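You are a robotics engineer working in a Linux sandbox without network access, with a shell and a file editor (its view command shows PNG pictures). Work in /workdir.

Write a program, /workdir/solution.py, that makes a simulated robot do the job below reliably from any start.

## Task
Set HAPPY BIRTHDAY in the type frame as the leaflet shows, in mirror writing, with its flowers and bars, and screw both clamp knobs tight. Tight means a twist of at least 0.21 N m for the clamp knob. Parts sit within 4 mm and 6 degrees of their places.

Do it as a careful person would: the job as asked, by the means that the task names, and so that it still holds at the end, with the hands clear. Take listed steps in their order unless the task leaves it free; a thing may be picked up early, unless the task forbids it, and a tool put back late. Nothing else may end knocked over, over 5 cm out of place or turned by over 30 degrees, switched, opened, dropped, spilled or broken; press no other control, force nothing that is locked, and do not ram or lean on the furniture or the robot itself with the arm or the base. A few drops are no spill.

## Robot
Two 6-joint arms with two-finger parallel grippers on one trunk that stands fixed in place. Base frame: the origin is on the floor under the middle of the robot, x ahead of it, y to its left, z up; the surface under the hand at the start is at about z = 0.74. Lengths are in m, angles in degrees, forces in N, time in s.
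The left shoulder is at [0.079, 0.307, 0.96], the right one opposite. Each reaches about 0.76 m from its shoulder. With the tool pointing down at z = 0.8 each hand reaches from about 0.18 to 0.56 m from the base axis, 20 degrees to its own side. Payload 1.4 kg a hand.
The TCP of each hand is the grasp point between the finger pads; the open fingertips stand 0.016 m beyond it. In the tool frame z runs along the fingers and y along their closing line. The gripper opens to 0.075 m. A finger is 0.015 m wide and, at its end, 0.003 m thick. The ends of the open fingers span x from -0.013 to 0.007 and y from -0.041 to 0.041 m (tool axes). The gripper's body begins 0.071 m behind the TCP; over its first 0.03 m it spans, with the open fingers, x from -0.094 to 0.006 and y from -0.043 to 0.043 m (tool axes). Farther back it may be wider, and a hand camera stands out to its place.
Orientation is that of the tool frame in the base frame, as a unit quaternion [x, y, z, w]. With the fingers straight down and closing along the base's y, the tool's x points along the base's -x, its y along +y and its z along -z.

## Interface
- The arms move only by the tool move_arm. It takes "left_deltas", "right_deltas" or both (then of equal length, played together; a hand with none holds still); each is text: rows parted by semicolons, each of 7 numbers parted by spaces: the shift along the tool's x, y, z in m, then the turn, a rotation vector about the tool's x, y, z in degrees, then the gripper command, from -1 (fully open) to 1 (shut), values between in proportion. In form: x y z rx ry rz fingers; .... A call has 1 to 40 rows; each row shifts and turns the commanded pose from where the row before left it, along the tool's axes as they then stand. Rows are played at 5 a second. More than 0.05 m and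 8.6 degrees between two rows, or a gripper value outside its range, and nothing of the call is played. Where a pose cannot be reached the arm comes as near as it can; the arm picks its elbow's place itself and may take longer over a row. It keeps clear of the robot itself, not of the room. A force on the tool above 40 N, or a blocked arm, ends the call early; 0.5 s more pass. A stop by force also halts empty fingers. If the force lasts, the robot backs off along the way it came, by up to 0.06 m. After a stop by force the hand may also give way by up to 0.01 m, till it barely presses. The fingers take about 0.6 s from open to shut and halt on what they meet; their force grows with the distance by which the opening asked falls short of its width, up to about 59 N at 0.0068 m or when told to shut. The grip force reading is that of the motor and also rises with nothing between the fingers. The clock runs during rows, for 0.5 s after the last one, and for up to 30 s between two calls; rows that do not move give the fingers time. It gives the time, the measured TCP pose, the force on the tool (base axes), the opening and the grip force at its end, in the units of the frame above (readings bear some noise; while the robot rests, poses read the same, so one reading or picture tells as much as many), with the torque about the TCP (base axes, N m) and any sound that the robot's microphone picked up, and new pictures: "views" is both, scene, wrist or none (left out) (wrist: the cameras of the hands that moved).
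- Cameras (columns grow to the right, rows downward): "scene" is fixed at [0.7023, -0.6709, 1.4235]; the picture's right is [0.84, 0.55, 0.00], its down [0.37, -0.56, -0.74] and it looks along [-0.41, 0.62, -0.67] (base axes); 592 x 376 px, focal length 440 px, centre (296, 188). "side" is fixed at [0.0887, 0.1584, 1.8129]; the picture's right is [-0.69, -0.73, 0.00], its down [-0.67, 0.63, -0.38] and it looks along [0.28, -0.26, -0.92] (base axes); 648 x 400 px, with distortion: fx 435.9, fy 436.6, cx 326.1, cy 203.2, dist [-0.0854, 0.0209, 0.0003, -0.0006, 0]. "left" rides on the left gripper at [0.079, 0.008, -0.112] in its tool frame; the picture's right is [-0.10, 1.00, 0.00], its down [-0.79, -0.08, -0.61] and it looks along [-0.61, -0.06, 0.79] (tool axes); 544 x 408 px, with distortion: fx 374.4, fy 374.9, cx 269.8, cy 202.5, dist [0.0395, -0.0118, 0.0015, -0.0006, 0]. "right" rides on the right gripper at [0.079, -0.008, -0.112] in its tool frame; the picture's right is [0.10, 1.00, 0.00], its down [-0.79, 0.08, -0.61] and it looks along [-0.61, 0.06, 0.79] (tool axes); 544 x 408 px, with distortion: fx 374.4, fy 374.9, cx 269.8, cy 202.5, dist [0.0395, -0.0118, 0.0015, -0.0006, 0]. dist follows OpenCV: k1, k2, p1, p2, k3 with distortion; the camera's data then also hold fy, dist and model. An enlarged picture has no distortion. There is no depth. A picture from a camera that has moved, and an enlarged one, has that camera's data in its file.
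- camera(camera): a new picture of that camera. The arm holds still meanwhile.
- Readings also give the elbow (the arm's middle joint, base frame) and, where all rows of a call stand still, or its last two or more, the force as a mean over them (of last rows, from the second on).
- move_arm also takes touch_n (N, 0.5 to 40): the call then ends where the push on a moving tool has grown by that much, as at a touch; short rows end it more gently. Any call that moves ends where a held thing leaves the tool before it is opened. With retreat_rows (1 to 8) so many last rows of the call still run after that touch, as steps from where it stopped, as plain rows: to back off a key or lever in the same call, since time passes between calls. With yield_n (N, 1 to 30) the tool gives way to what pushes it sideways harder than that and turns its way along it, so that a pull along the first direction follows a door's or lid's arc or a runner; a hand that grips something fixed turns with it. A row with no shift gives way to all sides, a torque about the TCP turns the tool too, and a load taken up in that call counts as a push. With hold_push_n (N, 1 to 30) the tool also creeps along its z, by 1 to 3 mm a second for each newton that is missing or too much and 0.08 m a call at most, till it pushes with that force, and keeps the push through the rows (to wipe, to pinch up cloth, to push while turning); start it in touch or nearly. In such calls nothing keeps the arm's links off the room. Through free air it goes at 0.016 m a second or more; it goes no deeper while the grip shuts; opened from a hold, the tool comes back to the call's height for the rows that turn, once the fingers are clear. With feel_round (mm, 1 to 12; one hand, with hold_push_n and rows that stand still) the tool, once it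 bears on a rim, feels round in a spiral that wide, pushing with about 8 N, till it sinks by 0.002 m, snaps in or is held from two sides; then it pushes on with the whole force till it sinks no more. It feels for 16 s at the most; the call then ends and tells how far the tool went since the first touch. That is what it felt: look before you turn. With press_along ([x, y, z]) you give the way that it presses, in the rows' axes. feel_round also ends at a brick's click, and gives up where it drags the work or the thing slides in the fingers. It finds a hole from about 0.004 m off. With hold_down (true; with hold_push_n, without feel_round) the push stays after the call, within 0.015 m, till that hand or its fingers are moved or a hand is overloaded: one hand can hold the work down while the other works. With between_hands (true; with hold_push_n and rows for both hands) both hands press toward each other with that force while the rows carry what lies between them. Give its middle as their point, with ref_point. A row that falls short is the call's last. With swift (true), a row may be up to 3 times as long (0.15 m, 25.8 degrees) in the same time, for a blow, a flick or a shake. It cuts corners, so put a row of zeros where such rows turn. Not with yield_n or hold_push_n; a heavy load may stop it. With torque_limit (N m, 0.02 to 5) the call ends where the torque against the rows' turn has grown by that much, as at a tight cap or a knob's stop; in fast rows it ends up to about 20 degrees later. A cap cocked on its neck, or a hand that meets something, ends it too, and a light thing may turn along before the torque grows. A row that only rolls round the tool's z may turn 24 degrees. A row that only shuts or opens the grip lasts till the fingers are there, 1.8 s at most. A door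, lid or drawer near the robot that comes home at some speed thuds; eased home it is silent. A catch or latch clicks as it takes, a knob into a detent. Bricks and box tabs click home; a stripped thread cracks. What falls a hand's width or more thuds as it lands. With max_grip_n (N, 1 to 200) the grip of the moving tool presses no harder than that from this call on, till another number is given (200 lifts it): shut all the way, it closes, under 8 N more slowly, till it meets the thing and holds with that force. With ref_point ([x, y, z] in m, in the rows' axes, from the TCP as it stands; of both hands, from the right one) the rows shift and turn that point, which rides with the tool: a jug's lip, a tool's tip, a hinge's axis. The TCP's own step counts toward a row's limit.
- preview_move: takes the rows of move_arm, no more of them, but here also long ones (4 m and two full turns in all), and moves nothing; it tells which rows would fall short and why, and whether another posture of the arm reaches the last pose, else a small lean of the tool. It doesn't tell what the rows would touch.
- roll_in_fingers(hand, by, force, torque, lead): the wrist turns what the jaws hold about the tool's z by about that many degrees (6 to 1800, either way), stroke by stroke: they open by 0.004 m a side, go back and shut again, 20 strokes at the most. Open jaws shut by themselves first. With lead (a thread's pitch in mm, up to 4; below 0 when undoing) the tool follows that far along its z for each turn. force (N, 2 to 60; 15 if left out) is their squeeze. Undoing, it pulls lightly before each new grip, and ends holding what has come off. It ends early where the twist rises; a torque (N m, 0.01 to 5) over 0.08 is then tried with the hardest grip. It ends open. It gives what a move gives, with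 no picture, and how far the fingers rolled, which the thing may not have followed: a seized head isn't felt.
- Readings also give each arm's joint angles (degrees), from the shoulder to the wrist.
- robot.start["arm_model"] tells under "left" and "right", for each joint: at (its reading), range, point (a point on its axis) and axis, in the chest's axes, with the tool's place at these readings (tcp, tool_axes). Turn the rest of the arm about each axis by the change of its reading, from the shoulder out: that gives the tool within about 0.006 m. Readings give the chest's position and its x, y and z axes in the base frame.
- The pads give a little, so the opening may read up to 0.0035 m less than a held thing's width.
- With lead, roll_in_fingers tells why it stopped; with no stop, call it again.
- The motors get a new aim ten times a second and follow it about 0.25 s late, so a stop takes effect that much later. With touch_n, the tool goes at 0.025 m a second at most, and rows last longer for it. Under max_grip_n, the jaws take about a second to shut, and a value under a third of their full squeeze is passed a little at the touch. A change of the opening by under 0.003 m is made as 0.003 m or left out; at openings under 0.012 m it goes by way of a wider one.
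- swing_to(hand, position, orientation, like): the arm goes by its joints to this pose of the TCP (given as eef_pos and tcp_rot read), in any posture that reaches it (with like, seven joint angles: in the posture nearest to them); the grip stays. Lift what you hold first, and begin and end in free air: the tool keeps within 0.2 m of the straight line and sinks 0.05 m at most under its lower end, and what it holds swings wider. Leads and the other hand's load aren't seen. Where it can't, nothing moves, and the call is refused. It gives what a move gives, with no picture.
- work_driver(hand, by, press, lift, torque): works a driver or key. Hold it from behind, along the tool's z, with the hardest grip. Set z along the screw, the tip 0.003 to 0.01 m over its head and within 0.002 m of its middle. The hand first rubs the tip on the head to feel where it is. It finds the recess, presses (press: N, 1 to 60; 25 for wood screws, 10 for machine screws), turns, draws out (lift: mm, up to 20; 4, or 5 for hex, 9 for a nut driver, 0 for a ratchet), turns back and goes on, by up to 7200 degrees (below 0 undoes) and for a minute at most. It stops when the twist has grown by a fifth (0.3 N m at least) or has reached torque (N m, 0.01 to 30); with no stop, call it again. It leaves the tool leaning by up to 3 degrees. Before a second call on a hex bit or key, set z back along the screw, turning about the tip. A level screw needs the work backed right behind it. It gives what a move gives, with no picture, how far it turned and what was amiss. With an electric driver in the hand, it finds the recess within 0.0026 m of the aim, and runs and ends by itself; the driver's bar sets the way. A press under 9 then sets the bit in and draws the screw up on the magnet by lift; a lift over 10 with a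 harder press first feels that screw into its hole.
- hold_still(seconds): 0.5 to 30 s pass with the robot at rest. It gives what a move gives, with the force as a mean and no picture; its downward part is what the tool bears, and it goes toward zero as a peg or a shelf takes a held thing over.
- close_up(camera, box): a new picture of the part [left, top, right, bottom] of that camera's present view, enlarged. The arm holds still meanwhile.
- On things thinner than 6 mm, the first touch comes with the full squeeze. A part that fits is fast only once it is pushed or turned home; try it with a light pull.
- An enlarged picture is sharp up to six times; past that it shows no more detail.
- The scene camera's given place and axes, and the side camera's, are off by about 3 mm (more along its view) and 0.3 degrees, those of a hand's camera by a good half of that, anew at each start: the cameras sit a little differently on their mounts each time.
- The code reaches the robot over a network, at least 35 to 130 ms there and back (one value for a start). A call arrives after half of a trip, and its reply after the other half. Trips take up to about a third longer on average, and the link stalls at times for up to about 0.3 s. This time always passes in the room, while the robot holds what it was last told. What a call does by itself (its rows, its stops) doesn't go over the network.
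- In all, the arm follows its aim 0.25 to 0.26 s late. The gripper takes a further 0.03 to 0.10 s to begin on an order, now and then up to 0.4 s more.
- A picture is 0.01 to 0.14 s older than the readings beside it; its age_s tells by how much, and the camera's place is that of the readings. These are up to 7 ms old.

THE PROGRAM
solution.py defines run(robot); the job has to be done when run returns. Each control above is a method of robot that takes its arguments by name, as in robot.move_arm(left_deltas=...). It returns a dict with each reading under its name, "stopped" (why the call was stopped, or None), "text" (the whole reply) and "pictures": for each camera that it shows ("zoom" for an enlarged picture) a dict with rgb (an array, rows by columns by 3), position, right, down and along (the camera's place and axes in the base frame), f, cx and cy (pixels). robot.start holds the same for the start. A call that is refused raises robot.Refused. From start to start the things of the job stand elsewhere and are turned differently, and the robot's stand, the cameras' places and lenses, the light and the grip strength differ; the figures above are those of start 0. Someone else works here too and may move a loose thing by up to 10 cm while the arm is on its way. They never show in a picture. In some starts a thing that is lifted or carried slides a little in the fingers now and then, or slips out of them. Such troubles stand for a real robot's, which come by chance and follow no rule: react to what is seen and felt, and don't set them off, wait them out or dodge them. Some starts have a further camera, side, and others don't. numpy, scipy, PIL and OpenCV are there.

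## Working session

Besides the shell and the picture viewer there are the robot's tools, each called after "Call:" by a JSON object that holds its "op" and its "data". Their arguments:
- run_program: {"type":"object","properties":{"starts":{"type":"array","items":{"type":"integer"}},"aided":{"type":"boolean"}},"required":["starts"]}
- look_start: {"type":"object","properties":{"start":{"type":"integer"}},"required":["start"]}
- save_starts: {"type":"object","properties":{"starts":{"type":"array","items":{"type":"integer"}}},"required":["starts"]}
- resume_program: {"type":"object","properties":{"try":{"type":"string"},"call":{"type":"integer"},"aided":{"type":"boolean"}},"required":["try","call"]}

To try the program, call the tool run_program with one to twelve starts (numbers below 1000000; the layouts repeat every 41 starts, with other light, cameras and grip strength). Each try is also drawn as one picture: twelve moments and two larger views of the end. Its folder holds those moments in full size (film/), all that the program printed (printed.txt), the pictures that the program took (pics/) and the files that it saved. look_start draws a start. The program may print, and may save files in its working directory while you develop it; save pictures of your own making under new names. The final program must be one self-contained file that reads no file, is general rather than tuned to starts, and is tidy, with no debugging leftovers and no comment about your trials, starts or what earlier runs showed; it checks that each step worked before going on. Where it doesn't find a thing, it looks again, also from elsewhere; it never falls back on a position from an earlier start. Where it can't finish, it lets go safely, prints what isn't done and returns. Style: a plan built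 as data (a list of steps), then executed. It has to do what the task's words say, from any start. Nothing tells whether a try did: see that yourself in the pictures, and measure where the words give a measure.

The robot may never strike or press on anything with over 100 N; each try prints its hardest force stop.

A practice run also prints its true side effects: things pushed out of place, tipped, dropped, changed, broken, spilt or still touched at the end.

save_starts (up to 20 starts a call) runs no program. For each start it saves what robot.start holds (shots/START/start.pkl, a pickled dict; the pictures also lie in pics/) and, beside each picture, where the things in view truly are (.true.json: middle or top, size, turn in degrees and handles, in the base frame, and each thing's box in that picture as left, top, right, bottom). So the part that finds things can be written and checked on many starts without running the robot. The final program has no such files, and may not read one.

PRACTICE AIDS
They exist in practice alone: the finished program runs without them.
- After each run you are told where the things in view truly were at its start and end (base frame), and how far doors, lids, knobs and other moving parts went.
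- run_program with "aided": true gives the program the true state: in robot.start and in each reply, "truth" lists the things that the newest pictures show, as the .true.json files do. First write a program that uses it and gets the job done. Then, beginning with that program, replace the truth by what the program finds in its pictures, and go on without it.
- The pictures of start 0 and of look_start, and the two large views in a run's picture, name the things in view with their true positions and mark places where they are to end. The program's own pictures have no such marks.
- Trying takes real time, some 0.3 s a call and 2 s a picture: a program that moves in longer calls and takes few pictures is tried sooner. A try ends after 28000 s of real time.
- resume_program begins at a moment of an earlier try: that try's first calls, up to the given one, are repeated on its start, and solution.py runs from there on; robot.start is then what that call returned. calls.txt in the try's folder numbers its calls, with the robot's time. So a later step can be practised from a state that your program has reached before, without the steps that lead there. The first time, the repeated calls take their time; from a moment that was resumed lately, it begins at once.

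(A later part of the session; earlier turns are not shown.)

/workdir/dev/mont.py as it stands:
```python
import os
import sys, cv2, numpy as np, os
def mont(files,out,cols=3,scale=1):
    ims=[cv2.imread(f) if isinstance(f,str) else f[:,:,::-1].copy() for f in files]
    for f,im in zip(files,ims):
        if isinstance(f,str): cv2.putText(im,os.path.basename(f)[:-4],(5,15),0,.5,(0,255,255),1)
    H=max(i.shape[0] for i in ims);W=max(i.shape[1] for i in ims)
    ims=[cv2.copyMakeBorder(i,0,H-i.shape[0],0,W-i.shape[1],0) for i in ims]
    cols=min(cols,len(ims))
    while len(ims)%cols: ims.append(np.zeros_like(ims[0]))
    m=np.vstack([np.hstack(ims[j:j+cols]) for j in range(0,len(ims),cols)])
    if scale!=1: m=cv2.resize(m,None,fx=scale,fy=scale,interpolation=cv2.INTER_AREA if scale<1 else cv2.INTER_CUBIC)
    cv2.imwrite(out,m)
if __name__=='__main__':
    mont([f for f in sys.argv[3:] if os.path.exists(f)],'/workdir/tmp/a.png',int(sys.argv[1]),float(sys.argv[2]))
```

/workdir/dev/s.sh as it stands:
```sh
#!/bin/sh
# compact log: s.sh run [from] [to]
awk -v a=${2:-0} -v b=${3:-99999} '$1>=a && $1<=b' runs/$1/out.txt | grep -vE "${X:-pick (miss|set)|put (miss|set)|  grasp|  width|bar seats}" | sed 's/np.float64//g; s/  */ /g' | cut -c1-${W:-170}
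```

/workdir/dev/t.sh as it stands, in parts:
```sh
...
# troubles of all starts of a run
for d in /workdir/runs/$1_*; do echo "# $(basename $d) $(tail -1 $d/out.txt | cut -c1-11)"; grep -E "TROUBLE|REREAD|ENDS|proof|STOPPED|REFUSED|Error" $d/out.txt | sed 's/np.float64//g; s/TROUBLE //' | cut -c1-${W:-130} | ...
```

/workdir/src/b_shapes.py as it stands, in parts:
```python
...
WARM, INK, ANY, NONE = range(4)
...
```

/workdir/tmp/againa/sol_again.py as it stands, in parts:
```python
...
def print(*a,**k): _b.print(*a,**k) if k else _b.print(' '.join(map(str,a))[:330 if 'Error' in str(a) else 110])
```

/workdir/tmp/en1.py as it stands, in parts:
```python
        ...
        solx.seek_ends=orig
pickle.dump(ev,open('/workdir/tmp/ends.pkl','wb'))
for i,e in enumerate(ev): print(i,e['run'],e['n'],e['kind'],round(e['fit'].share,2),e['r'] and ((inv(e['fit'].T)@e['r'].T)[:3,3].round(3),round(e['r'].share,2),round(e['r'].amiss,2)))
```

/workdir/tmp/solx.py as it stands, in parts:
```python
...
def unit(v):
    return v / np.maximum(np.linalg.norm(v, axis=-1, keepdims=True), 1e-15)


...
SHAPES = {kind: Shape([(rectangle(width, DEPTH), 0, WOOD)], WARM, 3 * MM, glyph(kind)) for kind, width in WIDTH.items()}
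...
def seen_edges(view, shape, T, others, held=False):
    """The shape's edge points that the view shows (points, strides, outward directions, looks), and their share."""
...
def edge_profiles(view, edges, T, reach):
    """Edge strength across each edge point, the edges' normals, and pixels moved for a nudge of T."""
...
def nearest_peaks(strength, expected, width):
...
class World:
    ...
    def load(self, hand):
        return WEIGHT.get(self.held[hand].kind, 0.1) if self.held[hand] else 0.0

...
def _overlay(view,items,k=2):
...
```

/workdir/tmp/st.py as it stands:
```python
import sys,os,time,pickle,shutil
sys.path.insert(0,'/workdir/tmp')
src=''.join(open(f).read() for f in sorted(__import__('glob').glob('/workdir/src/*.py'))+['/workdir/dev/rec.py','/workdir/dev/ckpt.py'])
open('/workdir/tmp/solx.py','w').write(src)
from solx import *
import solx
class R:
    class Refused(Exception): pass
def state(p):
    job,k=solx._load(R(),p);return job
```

```bash
cd /workdir; cat > tmp/en2.py <<'E'
from st import *
sys.path.insert(0,'/workdir/dev')
from mont import mont
ev=pickle.load(open('/workdir/tmp/ends.pkl','rb'))
ims=[]
for i in map(int,sys.argv[1:]):
    e=ev[i];sh=SHAPES[e['kind']]
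    im=solx._overlay(e['view'],[(sh,e['fit'].T,(255,0,0))]+([(sh,e['r'].T,(0,255,0))] if e['r'] else []))
    cv2.putText(im,f"{i} {e['run']} {e['n']}",(10,40),0,1.2,(255,255,0),2);ims.append(im)
mont(ims,'/workdir/tmp/a.png',3,0.6)
E
cd tmp; python3 en2.py 1 17 18 19 21 23 24 25 32; grep -B6 -A3 ENDS ../runs/047_start70/out.txt | grep -v -E "grasp|put |width" | cut -c1-150 | sed 's/np.float64//g' | head -50
```

```text
  85   202 scan {'bar': 1} 23
  87   207 bring in bar [0.629 0.109] ((8.1), 'left', array([ 0.34 , -0.05 , -0.939]), 4.5) ((-0.5), 'left', array([0.634, 0.101, 
  91   216   stroke from [-0.3 -0.4  0.1  1.1 -0.2  0.8]
  92   221   stroked [ 5.8 -5.4 -3.4 -0.9 -1.8 -0.8]
  96   224 scan {'bar': 1} 26
  98   228 bring in bar [0.631 0.153] ((7.8), 'left', array([ 0.341, -0.048, -0.939]), 2.8) ((0.7), 'left', array([0.636, 0.145, 0
   0     0 ENDS bar [-0.019  0.    -0.002] 0.8 0.8589743589743589 0.875 0.25 56 67
 101   235   stroke from [-1.4  0.5 -0.7  0.1  0.4  0.1]
 102   240   stroked [ 5.8 -4.2 -4.5 -1.  -1.9 -0.9]
 105   243 bring in bar [0.639 0.175] ((8.3), 'left', array([ 0.342, -0.048, -0.938]), 2.8) ((-3.7), 'left', array([0.643, 0.168, 
 109   250   stroke from [ 1.1  0.5  0.1 -0.2 -0.4 -0.1]
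 110   254   stroked [ 4.7 -3.3 -7.2 -0.4 -1.8 -0.7]
 113   257 bring in bar [0.633 0.207] ((7.9), 'left', array([ 0.346, -0.033, -0.938]), 2.8) ((-2.0), 'left', array([0.639, 0.2  , 
 116   264   stroke from [-0.9 -0.2 -0.1 -0.2  0.1 -0.1]
 117   267   stroked [ 5.7 -2.8 -8.7 -0.5 -1.2 -0.8]
 121   270 scan {'bar': 1} 21
   0     0 ENDS bar [-0.032  0.005 -0.001] 0.664 0.9444444444444444 1.0 0.0 83 102
 123   275 bring in bar [0.615 0.195] ((3.3), 'left', array([ 0.18 , -0.007, -0.984]), 0.7) None
 127   283   pick miss True [-1.7 -0.2 -1.6 -0.1  0.2 -0.2]
 128   284   pick set  [-0.5  0.4 -0.8 -1.2  0.  -0.2]
--
 199   418   stroked [ 8.  -5.8 -3.  -0.6 -2.9 -0.6]
 203   421 scan {'bar': 1} 24
 205   425 scan {'bar': 1} 28
 207   428 bring in bar [0.622 0.167] ((7.3), 'left', array([ 0.339, -0.055, -0.939]), 2.8) ((2.3), 'left', array([0.627, 0.16 , 0
 210   436   stroke from [0.8 0.  0.1 0.2 0.3 0.2]
 211   440   stroked [ 5.8 -6.4 -4.  -0.9 -2.  -0.8]
   0     0 ENDS bar [-0.049 -0.006 -0.011] 0.4117647058823529 0.9120879120879121 0.75 0.33333333333333337 28 83
   0     0 ENDS bar [-0.002 -0.006 -0.012] 0.7096774193548387 0.9120879120879121 1.0 0.33333333333333337 66 83
 215   443 scan {'bar': 1} 27
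 217   448 bring in bar [0.615 0.162] ((7.4), 'left', array([ 0.341, -0.048, -0.939]), 4.5) ((-4.2), 'left', array([0.62 , 0.154, 
 220   456   stroke from [ 0.2 -1.1  0.4 -0.   0.  -0.2]
--
 383   710   lies True [ 0.3  0.8  0.  -0.  -0.   0.1]
 383   710 == set Y of *HAPPY*
 383   710 move Y left cost 3.2 direct [0.667 0.312] [-9.519  0.    23.799] [ 0.643  0.    -0.766] 0.0479
   0     0 ENDS bar [ 0.021 -0.    -0.   ] 0.7142857142857143 0.9655172413793104 1.0 0.0 10 28
 389   719   pick miss True [-0.5  0.   0.2  0.1  0.1  0.2]
 389   719   pick set  [-0.5  0.   0.2  0.1  0.1  0.2]
```

View /workdir/tmp/a.png

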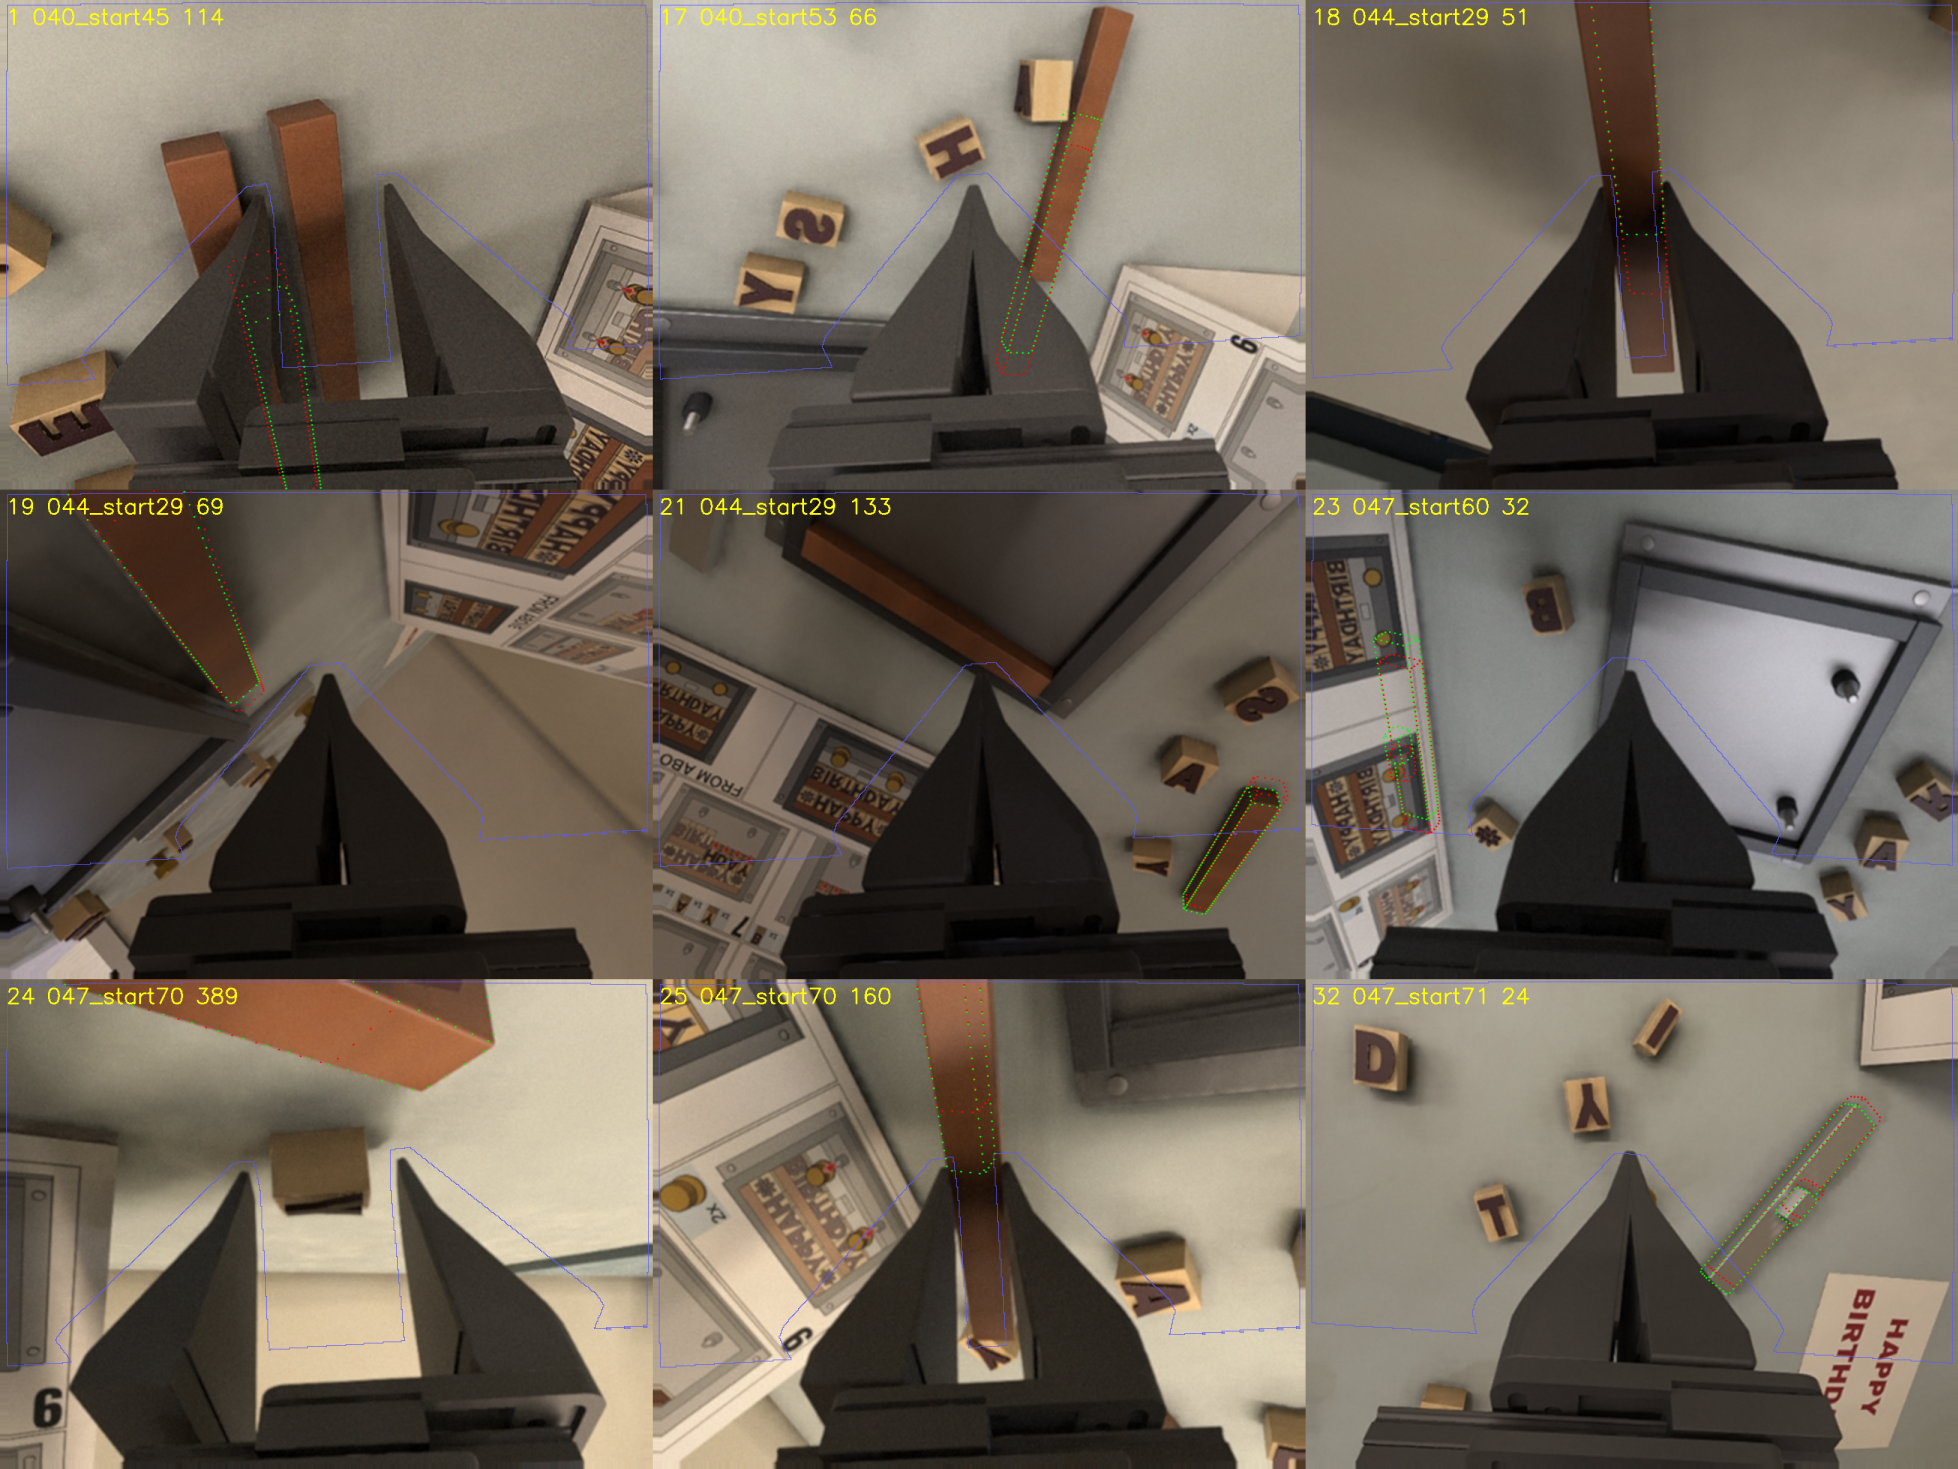

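```bash
cd /workdir; sed -n 75,216p src/b_shapes.py | grep -n -E "WARM|ANY|def |class " | head -40; cat > tmp/en3.py <<'E'
from st import *
ev=pickle.load(open('/workdir/tmp/ends.pkl','rb'))
for i in [17,18,19,21,22,23,24,25,28,32]:
    e=ev[i];sh=SHAPES[e['kind']]
    for nm in ('fit','r'):
        T=e[nm].T;edges=seen_edges(e['view'],sh,T,e['others'])
        s,n,J=edge_profiles(e['view'],edges,T,4)
        f,t=nearest_peaks(s,np.zeros(len(s)),1.2)
        tell=abs(unit(edges[1])[:,0])<0.5
        print(i,nm,'WARM',t[tell&(edges[3]==WARM)].round(2),'ANY',t[tell&(edges[3]==ANY)].round(2)[:14], 'long',np.percentile(t[~tell&(edges[3]==WARM)] if e['kind']=='bar' else t[~tell],[25,50]).round(2))
E
cd tmp; python3 en3.py
```

```text
3:    def __init__(self, bodies):
9:    def around(*corner_sets):
13:    def join(many):
16:    def at(self, T):
20:    def gap(self, points):
26:    def hide(self, points, eye, grow):
40:class Shape:
41:    def __init__(self, prisms, look, step, letter=(), inner=()):
51:    def inked(self, points):
57:def frame_prisms():
67:SHAPES = {kind: Shape([(rectangle(width, DEPTH), 0, WOOD)], WARM, 3 * MM, glyph(kind)) for kind, width in WIDTH.items()}
68:SHAPES['bar'] = Shape([(rectangle(*BAR[:2]), 0, BAR[2])], WARM, 4 * MM)
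69:SHAPES['clamp'] = Shape([(rectangle(*CLAMP[:2]), 0, CLAMP[2]), (rectangle(*HANDLE[:2]), CLAMP[2], CLAMP[2] + HANDLE[2])], ANY, 4 * MM)
70:SHAPES['knob'] = Shape([(circle(FLANGE_RADIUS), 0, FLANGE_TOP), (circle(KNOB_RADIUS), KNOB_HEAD, KNOB_TOP)], WARM, 4 * MM,
72:SHAPES['frame'] = Shape(frame_prisms(), ANY, 8 * MM)
77:def lying(kind, R):
83:def attitudes(kind):
94:def outline_points(corners, step):
109:def hand_points(*openings):
118:def stand_gap(tools):
126:def raised(tools, lift):
135:def hand_camera(side):
17 fit WARM [0.   0.04 0.   0.2  0.   0.   0.   0.41] ANY [] long [0.58 0.79]
17 r WARM [0.33 0.38 0.24 0.25 0.19 0.31 0.22 0.3 ] ANY [] long [0.56 0.8 ]
18 fit WARM [0.   0.19 0.19 0.  ] ANY [] long [0.   0.24]
18 r WARM [0.43 0.43 0.41 0.  ] ANY [] long [0.01 0.31]
19 fit WARM [0.07 0.1  0.04 0.04 0.78 0.71 0.8  0.02] ANY [0.09 0.15] long [0.06 0.49]
19 r WARM [0.85 0.85 0.85 0.84 0.77 0.65 0.87 0.65] ANY [] long [0.71 0.79]
21 fit WARM [0.07 0.08 0.04 0.12 0.07 0.   0.01 0.11] ANY [0.01 0.   0.   0.   0.09 0.04 0.37 0.29] long [0.44 0.66]
21 r WARM [0.83 0.85 0.84 0.81 0.81 0.83 0.82 0.69] ANY [0.47 0.57 0.55 0.61 0.54 0.63 0.75 0.68] long [0.61 0.69]
22 fit WARM [0. 0. 0. 0.] ANY [] long [0.86 0.87]
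22 r WARM [0.42 0.32 0.15 0.29] ANY [] long [0.87 0.88]
23 fit WARM [] ANY [0.   0.02 0.   0.12 0.1 ] long [0.7  0.81]
23 r WARM [] ANY [0.55 0.17 0.76] long [0.53 0.82]
24 fit WARM [0.   0.16 0.2  0.  ] ANY [] long [0.83 0.86]
24 r WARM [0.8  0.78 0.78 0.79 0.71 0.69 0.69] ANY [] long [0.85 0.86]
25 fit WARM [0.14 0.05 0.18 0.   0.   0.   0.24 0.  ] ANY [] long [0.14 0.85]
25 r WARM [0.63 0.55 0.02 0.48 0.45 0.07] ANY [] long [0.13 0.62]
28 fit WARM [0.37 0.   0.28 0.   0.01 0.   0.   0.  ] ANY [] long [0.16 0.83]
28 r WARM [0.55 0.5  0.52 0.44 0.03 0.4 ] ANY [] long [0.14 0.65]
32 fit WARM [] ANY [0.06 0.03 0.   0.   0.17 0.01 0.   0.   0.03 0.2  0.27 0.13 0.1  0.18] long [0.27 0.44]
32 r WARM [] ANY [0.5  0.54 0.52 0.54 0.52 0.5  0.31 0.02 0.04 0.45 0.49 0.36 0.57 0.5 ] long [0.33 0.48]
```

```bash
cd /workdir; R=runs/047_start60; X=XXXX W=200 sh dev/s.sh 047_start60 0 45 | cut -c1-170; python3 dev/mont.py 3 0.55 $(ls $R/o00[0-3]*.jpg | sed -n '2,2p;6,30p' | tail -9)
```

```text
 0 0 == find the type frame
 14 33 frame [ 0.463 -0.049 0.74 ] easel [((0.7278461542804112), array([0.679, 0.039]), (-0.03272492347489368))]
 14 33 == find the parts
 15 33 scan {'*': 2, 'P': 2, 'Y': 1, 'T': 1, 'bar': 2, 'clamp': 1, 'knob': 2} 110
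 19 41 scan {'*': 1, 'P': 2, 'Y': 1, 'T': 1, 'bar': 1, 'clamp': 1, 'knob': 2} 102
 22 52 scan {'*': 1, 'T': 1, 'bar': 1, 'clamp': 1} 82
 24 58 scan {'*': 1, 'T': 1, 'bar': 1, 'clamp': 1} 84
 27 70 scan {'*': 1, 'T': 1, 'clamp': 1} 55
 30 77 scan {'*': 1, 'clamp': 1} 39
 0 0 ENDS clamp [-0.018 -0.003 0.001] 0.6538461538461539 0.8148148148148148 1.0 0.25 17 22
 32 84 scan {'*': 1, 'clamp': 1} 28
 34 88 scan {'clamp': 1} 27
 36 93 == fetch the parts behind the frame
 36 93 bring in * [ 0.734 -0.306] ((5.8), 'right', array([ 0.739, -0.202, -0.643]), 4.0) ((-16.4), 'right', array([ 0.74 , -0.308, 0.769]), array([-0.041, 0.007, 0. ]), a
 41 104 stroke from [-1.4 0.1 0.1 -0.1 0.4 0. ]
 42 108 stroked [ 6.7 -0.6 3.2 0.1 -2.4 -0.5]
 45 111 == lay spacing bar 1
 45 111 bar seats [(0.27151773174358923), (4.0064), (8.0064), (12.0064)]
 45 111 move bar left cost 5.4 direct [0.55 0.143] [27.134 -0. 21.356] [-0.5 0. -0.866] 0.036000000000000004
```

View /workdir/tmp/a.png

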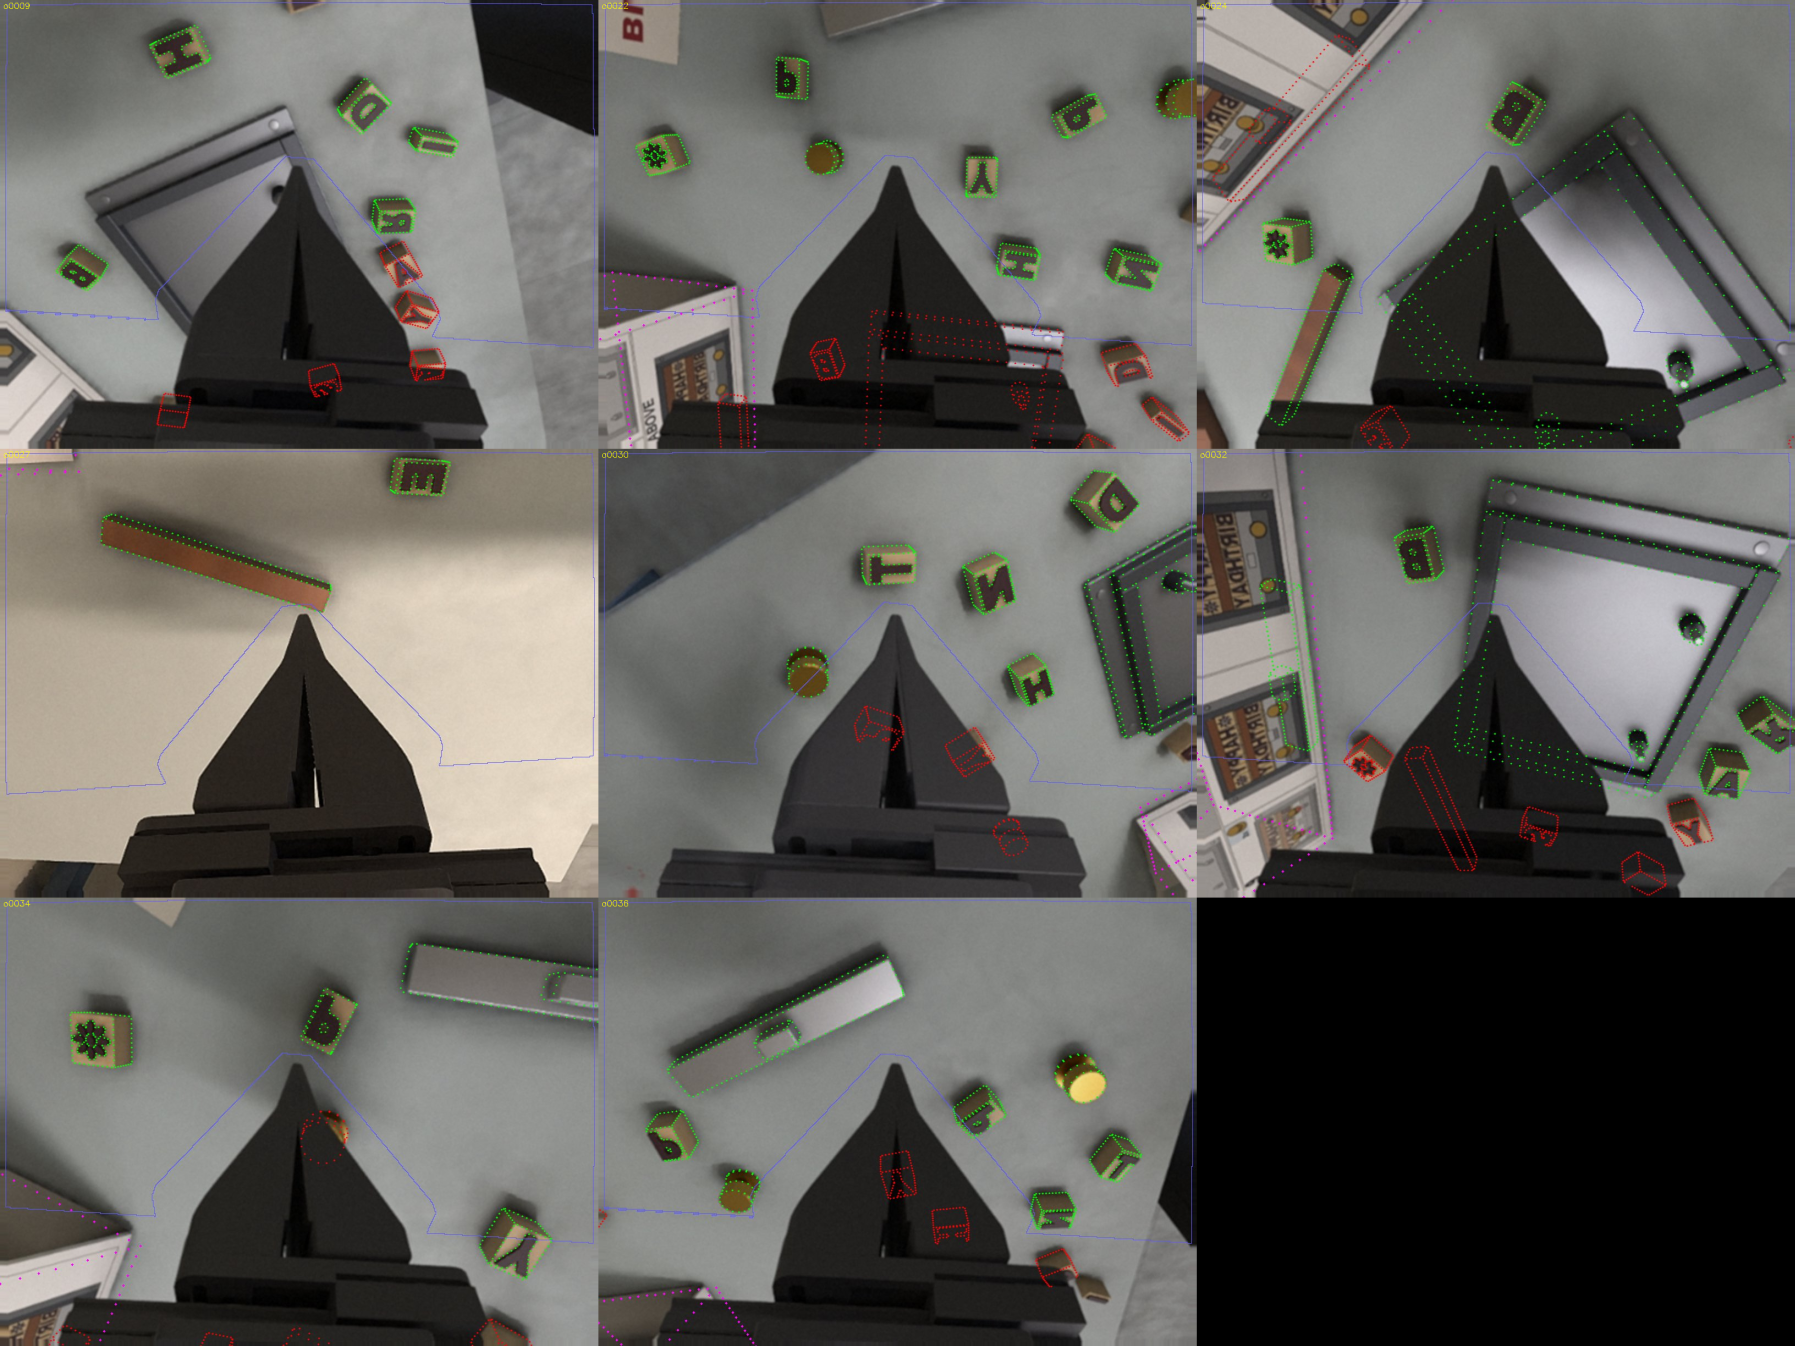

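```bash
cd /workdir; cat > tmp/hb.py <<'E'
import glob,re,numpy as np
rows=[]
for f in sorted(glob.glob('/workdir/runs/04[0-7]_*/out.txt')+glob.glob('/workdir/runs/03[6-9]_*/out.txt')):
    step=None;last=None
    for l in open(f):
        if '==' in l: step=l.split('==')[1].strip()
        if 'put down' in l: last=np.array(re.findall(r'-?\d+\.?\d*',l.split('put down')[1]),float)
        if ' lies ' in l and step and step.startswith('lay') and last is not None: rows.append((step,f.split('/')[3],last))
for s in ['lay spacing bar 1','lay spacing bar 2','lay the clamp bar']:
    a=np.array([r[2] for r in rows if r[0]==s]);print(s,len(a),'z',np.percentile(a[:,2],[0,50,90,97,100]).round(1),'y',np.percentile(a[:,1],[0,5,50,95,100]).round(1),'rx',np.percentile(a[:,3],[0,50,100]).round(1))
    print('   ',[(r[1],r[2][2]) for r in sorted([r for r in rows if r[0]==s],key=lambda r:-r[2][2])[:4]])
E
python3 tmp/hb.py | sed 's/np.float64//g'; cat src/e_arm.py
```

```text
lay spacing bar 1 36 z [-0.4  0.6  2.8  3.8  4.6] y [0.3 0.8 2.2 3.9 4.8] rx [-0.2  0.4  0.9]
    [('040_start51', (4.6)), ('041_start51', (3.8)), ('040_start45', (3.4)), ('044_start28', (3.3))]
lay spacing bar 2 36 z [-0.1  1.3  2.7  5.5  7. ] y [-0.3  1.2  2.3  3.6  3.9] rx [0.  0.6 1.5]
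    [('044_start27', (7.0)), ('047_start57', (5.6)), ('044_start23', (2.9)), ('044_start26', (2.8))]
lay the clamp bar 40 z [0.  2.6 3.2 3.6 3.8] y [0.3 0.4 3.5 4.4 4.9] rx [0.1 0.6 1. ]
    [('044_start24', (3.8)), ('044_start26', (3.7)), ('040_start44', (3.4)), ('044_start25', (3.3))]
# ---------------------------------------------------------------- moving an arm

FULL_OPENING = 0.075
# A joint that moves one way stays behind its aim by  way * (a + b |torque|) + c own weight's torque + d + e load's torque.
FRICTION = np.array([[.27, 0, 0, 0, 0], [.4, .1, -.03, 0, -.7], [.45, .06, 0, 0, -.7]] + [[.58, .13, 0, 0, -5]] * 3) * DEG
FRICTION_DOUBT = np.array([[.1, 0, 0, .03, 0], [.2, .04, .06, .1, .4], [.2, .05, .06, .1, .4]] + [[.2, .1, .15, .08, 3]] * 3) * DEG
SCATTER = np.array([0.12, 0.25, 0.28, 0.14, 0.14, 0.14]) * DEG
JOINT_SETS = np.array(list(itertools.product((False, True), repeat=6)))


class Trouble(Exception):
    """A step did not go as it should."""


def eased(n):
    """n rising shares of a way, slow at both ends."""
    pace = np.minimum(1, np.minimum(np.arange(n) + 1, n - np.arange(n) - 0.4) / 2.5)
    return np.cumsum(pace) / pace.sum()


class Arm:
    """One arm. Poses given to it are true poses; it makes up for the joints' errors, play and friction."""

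    def __init__(self, robot, world, hand):
        self.robot, self.world, self.hand = robot, world, hand
        self.friction = FRICTION.copy()
        self.friction_cov = np.array([np.diag(d ** 2) for d in FRICTION_DOUBT])
        self.opening, self.view = FULL_OPENING, None
        self.grasp = self.first_grasp = self.held_width = self.dropped = None
        self.grasp_share, self.bumps, self.command_known = 0.0, 0, False
        self.q, self.lash = None, np.zeros(6)
        self.read(robot.start)
        self.command = fk(hand, self.q)

    @property
    def tool(self):
        return self.world.tool(self.hand)

    @property
    def held(self):
        return self.world.held[self.hand]

    def read(self, reply):
        q = np.array(reply[self.hand + '_joint angles'])[[0, 1, 3, 4, 5, 6]] * DEG
        J = jacobian(self.hand, q)[:3]
        miss = reply[self.hand + '_eef_pos'] - fk(self.hand, q)[:3, 3]
        q = q + J.T @ np.linalg.solve(J @ J.T + 0.02 * np.eye(3), miss)
        if self.q is not None:
            self.lash = np.clip(self.lash + (q - self.q) / PLAY, -1, 1)
        self.q, self.width, self.reply = q, reply[self.hand + '_grip_width'], reply
        self.world.note_joints(self.hand, q, self.lash)

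    def drag_terms(self, q, way):
        own, whole = [weight_torques(self.hand, q, load) for load in (0, self.world.load(self.hand))]
        return np.c_[way, way * abs(whole), own, np.ones(6), whole - own]

    def learn_friction(self, way):
        behind, all_terms = ik(self.hand, self.command) - self.q, self.drag_terms(self.q, way)
        if abs(way * (behind - (all_terms * self.friction).sum(1))).max() > 2 * DEG:
            self.command_known = False
        for j, terms in enumerate(all_terms if self.command_known else ()):
            self.friction_cov[j, 3, 3] += (0.15 * SCATTER[j]) ** 2
            miss, gain = behind[j] - terms @ self.friction[j], self.friction_cov[j] @ terms
            if way[j]:
                doubt = terms @ gain + SCATTER[j] ** 2 + miss ** 2 / 4
                self.friction[j] += gain * miss / doubt
                self.friction_cov[j] -= np.outer(gain, gain) / doubt

    def learn_drift(self, way):
        """With the elbow nearly straight, a millimetre's error in the commanded pose is a degree of the elbow: take it out."""
        aim = ik(self.hand, self.command)
        if way[2] and self.q[2] < BEND + 35 * DEG:
            miss = aim[2] - self.q[2] - (self.drag_terms(self.q, way) * self.friction)[2].sum()
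            self.command = fk(self.hand, aim - 0.7 * miss * np.array([0, -0.5, 1, -0.5, 0, 0]))

    def send(self, poses, rest=0, **options):
        """Play commanded poses as rows, then rest rows; a row that falls short is the last."""
        rows, fingers, before = [], 1 - 2 * self.opening / FULL_OPENING, self.command
        for T in poses:
            step = inv(before) @ T
            spin = rotvec(step[:3, :3])
            n = int(max(np.linalg.norm(step[:3, 3]) / 0.048, np.linalg.norm(spin) / (8.4 * DEG))) + 1
            rows += [[*(step[:3, 3] @ rot(spin * k / n) / n), *(spin / n / DEG), fingers] for k in range(n)]
            before = T
        rows += [[0, 0, 0, 0, 0, 0, fingers]] * rest
        self.command = before
        for k in range(0, len(rows), 40):
            text = ';'.join(' '.join(f'{v:.7f}' for v in row) for row in rows[k:k + 40])
            self.read(self.robot.move_arm(**{self.hand + '_deltas': text}, **options))
            if self.reply['stopped'] or 'out of reach' in self.reply['text']:
                self.command, self.command_known = fk(self.hand, self.q), False
                break
        reason = self.reply['stopped']
        if self.held and (self.width < self.held_width / 2 or 'left the tool' in (reason or '')):
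            self.dropped, self.world.held[self.hand] = self.held.kind, None
            raise Trouble(f'the {self.dropped} slipped from the fingers')
        if reason:
            raise Trouble(f'the {self.hand} arm was {reason}')

    def swing(self, q):
        """Go by the joints to these readings; afterwards the commanded pose is known exactly."""
        T = fk(self.hand, q)
        self.robot.swing_to(hand=self.hand, position=T[:3, 3].tolist(), orientation=Rotation.from_matrix(T[:3, :3]).as_quat().tolist(),
                            like=(np.insert(q, 2, 0) / DEG).tolist())
        self.command, self.command_known = T, True
        self.send([], rest=2)

    def follow(self, path, rest=2, touching=False, **options):
        """Lead the true joint angles through path, aiming ahead of each joint by its friction."""
        before, q, way, ways, aims = self.world.angles(self.hand), self.q, np.zeros(6), [], []
        start, roam = self.q, abs(np.array(path) - before).max(0)
        for angles in path:
            way = np.where((abs(angles - before) > 0.004 * DEG) & (roam > 0.06 * DEG), np.sign(angles - before), way)
            lash = np.where(way == 0, self.lash, way)
            q = angles - self.world.bends(self.hand, q + angles - before, lash)
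            if not aims:
                aims.append(start + (self.drag_terms(start, 0.8 * way) * self.friction).sum(1))
            aims.append(q + (self.drag_terms(q, way) * self.friction).sum(1))
            ways.append(way)
            before = angles
        lowest = np.maximum(LOW + DEG, [-9, -9, BEND + 8 * DEG, -9, -9, -9])
        self.send([fk(self.hand, np.clip(aim, lowest, HIGH - DEG)) for aim in aims], rest, **options)
        last = np.vstack([start, *path])[-4:]
        sure = (way * (self.q - start) > 0.3 * DEG) & (np.array(ways[-3:]) == way).all(0)
        self.lash = np.where(abs(last[-1] - last[0]) > 0.5 * DEG, way, self.lash) if len(path) > 3 else self.lash
        self.world.joints[self.hand] = self.q, self.lash
        if not touching:
            moved = np.sign(self.q - start) * (abs(self.q - start) > 0.3 * DEG)
            self.learn_drift(moved if len(path) < 3 else way * sure)
            self.learn_friction(way * sure)

    def glide(self, *goals, pace=10 * MM, **options):
        """Move the tool along straight lines through these poses."""
        T, path = self.tool, []
        for goal in goals:
            d = offset(T, goal)
            n = int(max(np.linalg.norm(d[:3]) / pace, np.linalg.norm(d[3:]) / (0.35 * DEG * pace / MM))) + 2
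            path += [self.world.angles_for(self.hand, nudge(T, d * share)) for share in eased(n)]
            T = goal
        self.follow(path, **options)

    def settle(self, goal, tolerance, point):
        """Trim the pose until the tool's point is within tolerance (a nudge) of where goal has it.

        Each joint that is moved brings its own scatter, so only the most useful ones are; one that sticks is urged harder.
        """
        urge = np.zeros(6)
        for attempt in itertools.count():
            self.resync()
            T, angles = self.tool, self.world.angles(self.hand)
            miss = offset(T @ shift(point), goal @ shift(point)) / tolerance
            J = carry(T[:3, :3] @ point) @ jacobian(self.hand, angles) / tolerance[:, None]
            choices = []
            for used in JOINT_SETS:
                A = J * used
                step = np.linalg.solve(A.T @ A + np.eye(6) / (8 * DEG) ** 2, A.T @ miss)
                choices.append((((miss - A @ step) ** 2).sum() + 0.5 * ((A * SCATTER) ** 2).sum(), step))
            step = min(choices, key=lambda choice: choice[0])[1]
            if abs(miss).max() < (1 if attempt < 4 else 2) or attempt == 7 or not step.any():
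                return abs(miss).max()
            urge *= urge * step > 0
            self.follow([angles + (step + urge) * share for share in ((0.6, 1) if abs(step).max() > DEG else (1,))], rest=1)
            stuck = (self.world.angles(self.hand) - angles) * step < 0.3 * step ** 2
            urge = stuck * np.clip(urge + 0.7 * step, -0.8 * DEG, 0.8 * DEG)

    def bulk(self):
        """Points on the hand and on what it holds, in the tool's frame."""
        points = hand_points(self.opening, self.width)
        return np.vstack([points, apply(self.grasp, self.held.shape.corners)]) if self.held else points

    def route(self, q0, q1):
        """Joint angles from q0 to q1 that arch over the things on the table; None if something is in the way."""
        mount, zero, points = self.world.mount(self.hand), self.world.errors[self.hand][ZERO], self.bulk()

        def gap(q):
            return min(self.world.easel.gap(apply(mount @ fk(self.hand, q), points)).min(), stand_gap(fk(self.hand, q - zero)))

        poses = mount @ fk(self.hand, np.linspace(q0, q1, 9))
        length = max(max(np.linalg.norm(d[:3]) / 0.045, np.linalg.norm(d[3:]) / (8 * DEG)) for d in map(offset, poses, poses[1:]))
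        low, high = [apply(T, points)[:, 2].min() for T in (poses[0], poses[-1])]
        margin = min(0.014, gap(q0) - 0.004, gap(q1) - 0.004)
        path = []
        for share in eased(int(8 * length) + 4):
            T, height = mount @ fk(self.hand, q0 + (q1 - q0) * share), low + (high - low) * share
            arch = min(1, 8 * length * min(share, 1 - share)) * max(0, self.world.cruise + 12 * MM - height)
            for lift in height + np.array([arch, 0]) - apply(T, points)[:, 2].min():
                lifted = shift(lift * Z) @ T
                q = self.world.angles_for(self.hand, lifted if lift > 0 or np.isfinite(self.world.strain(self.hand, lifted)) else T)
                if gap(q) > margin:
                    path.append(q)
                    break
            else:
                return None
        return path

    def rise(self):
        """Lift the hand till it is above everything on the table."""
        goal = self.above(self.tool)
        if (goal - self.tool)[2, 3] > 6 * MM:
            self.glide(goal, rest=1)
        self.resync()

    def resync(self):
        """In free air, make the commanded pose known again."""
        if not self.command_known and stand_gap(self.command) > 0.02:
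            with suppress(self.robot.Refused):
                self.swing(self.q + (self.drag_terms(self.q, np.zeros(6)) * self.friction).sum(1))

    def travel(self, goal):
        """Go through free air to a pose above the things, if need be drawing the hand in on the way."""
        self.rise()
        hand, base = self.hand, shoulder(self.hand) * [1, 1, 0]
        q0, q1 = self.world.angles(hand), self.world.angles_for(hand, goal)
        azimuth = -SIDE[hand] * np.clip((q0[0] + q1[0]) / 2, -40 * DEG, 50 * DEG)
        middles = [np.r_[ik(hand, downward(base + rot(azimuth * Z) @ p, azimuth))[:5], (q0[5] + q1[5]) / 2] for p in ([.36, 0, .86], [.32, 0, 1])]
        drawn = [[self.world.angles_for(hand, shift(d * unit((base - T[:3, 3]) * [1, 1, 0])) @ T) for T in (self.tool, goal)] for d in (0.08, 0.16)]
        detours = [[]] + [[q] for q in [*middles, *drawn[0], *drawn[1]]] + [[a, q, b] for (a, b), q in itertools.product(drawn, middles)]
        for vias in detours:
            poses = [self.world.mount(hand) @ fk(hand, q) for q in vias]
            if all(np.isfinite(self.world.strain(hand, T)) and self.world.easel.gap(apply(T, self.bulk())).min() > 0.012 for T in poses):
                legs = [self.route(a, b) for a, b in zip([q0, *vias], [*vias, q1])]
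                if None not in legs:
                    self.follow(sum(legs, []))
                    if np.linalg.norm(offset(self.tool, goal)[:3]) < 0.03:
                        return self.resync()
                    break
        raise Trouble(f'no free way for the {hand} arm')

    def home(self):
        s = SIDE[self.hand]
        return downward([0.21, 0.45 * s, 0.98], 45 * DEG * s)

    @property
    def parked(self):
        return np.linalg.norm(offset(self.tool, self.home())[:3]) < 0.04

    def park(self):
        if not self.parked:
            self.travel(self.home())

    def above(self, T):
        """T, raised till the hand and its load are over everything on the table."""
        return raised(T, max(0, self.world.cruise - apply(T, self.bulk())[:, 2].min()))

    def picture(self):
        """A picture from the hand's camera, once the arm is at rest."""
        if self.world.stretch(self.hand) > 0.2:
            self.send([], rest=3)
        for _ in range(3):
            picture = self.robot.camera(camera=self.hand)['pictures'][self.hand]
            if (abs(offset(fk(self.hand, self.q) @ HAND_CAMERA[self.hand], camera_pose(picture))) < spread(1.3, 0.25)).all():
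                break
            self.send([], rest=2)
        return View(picture, self.hand)

    def blind_view(self):
        """What the camera could see past the shut fingers, for planning a look."""
        view = View(self.robot.start['pictures'][self.hand], self.hand)
        view.T = HAND_CAMERA[self.hand]
        view.cover(np.vstack([FINGER, FINGER * [1, -1, 1]]))
        view.cover(prism(rectangle(0.096, 0.14, (-0.042, 0)), -0.09, -0.056))
        return view

    def take(self, thing, grasp):
        self.world.held[self.hand], self.held_width = thing, self.width
        self.grasp, self.first_grasp, self.grasp_share, self.bumps = grasp, grasp, 0.0, 0

    def fingers(self, opening, **options):
        self.opening = float(np.clip(opening, 0, FULL_OPENING))
        if opening:
            self.world.held[self.hand] = None
        self.send([], rest=1, **options)
```

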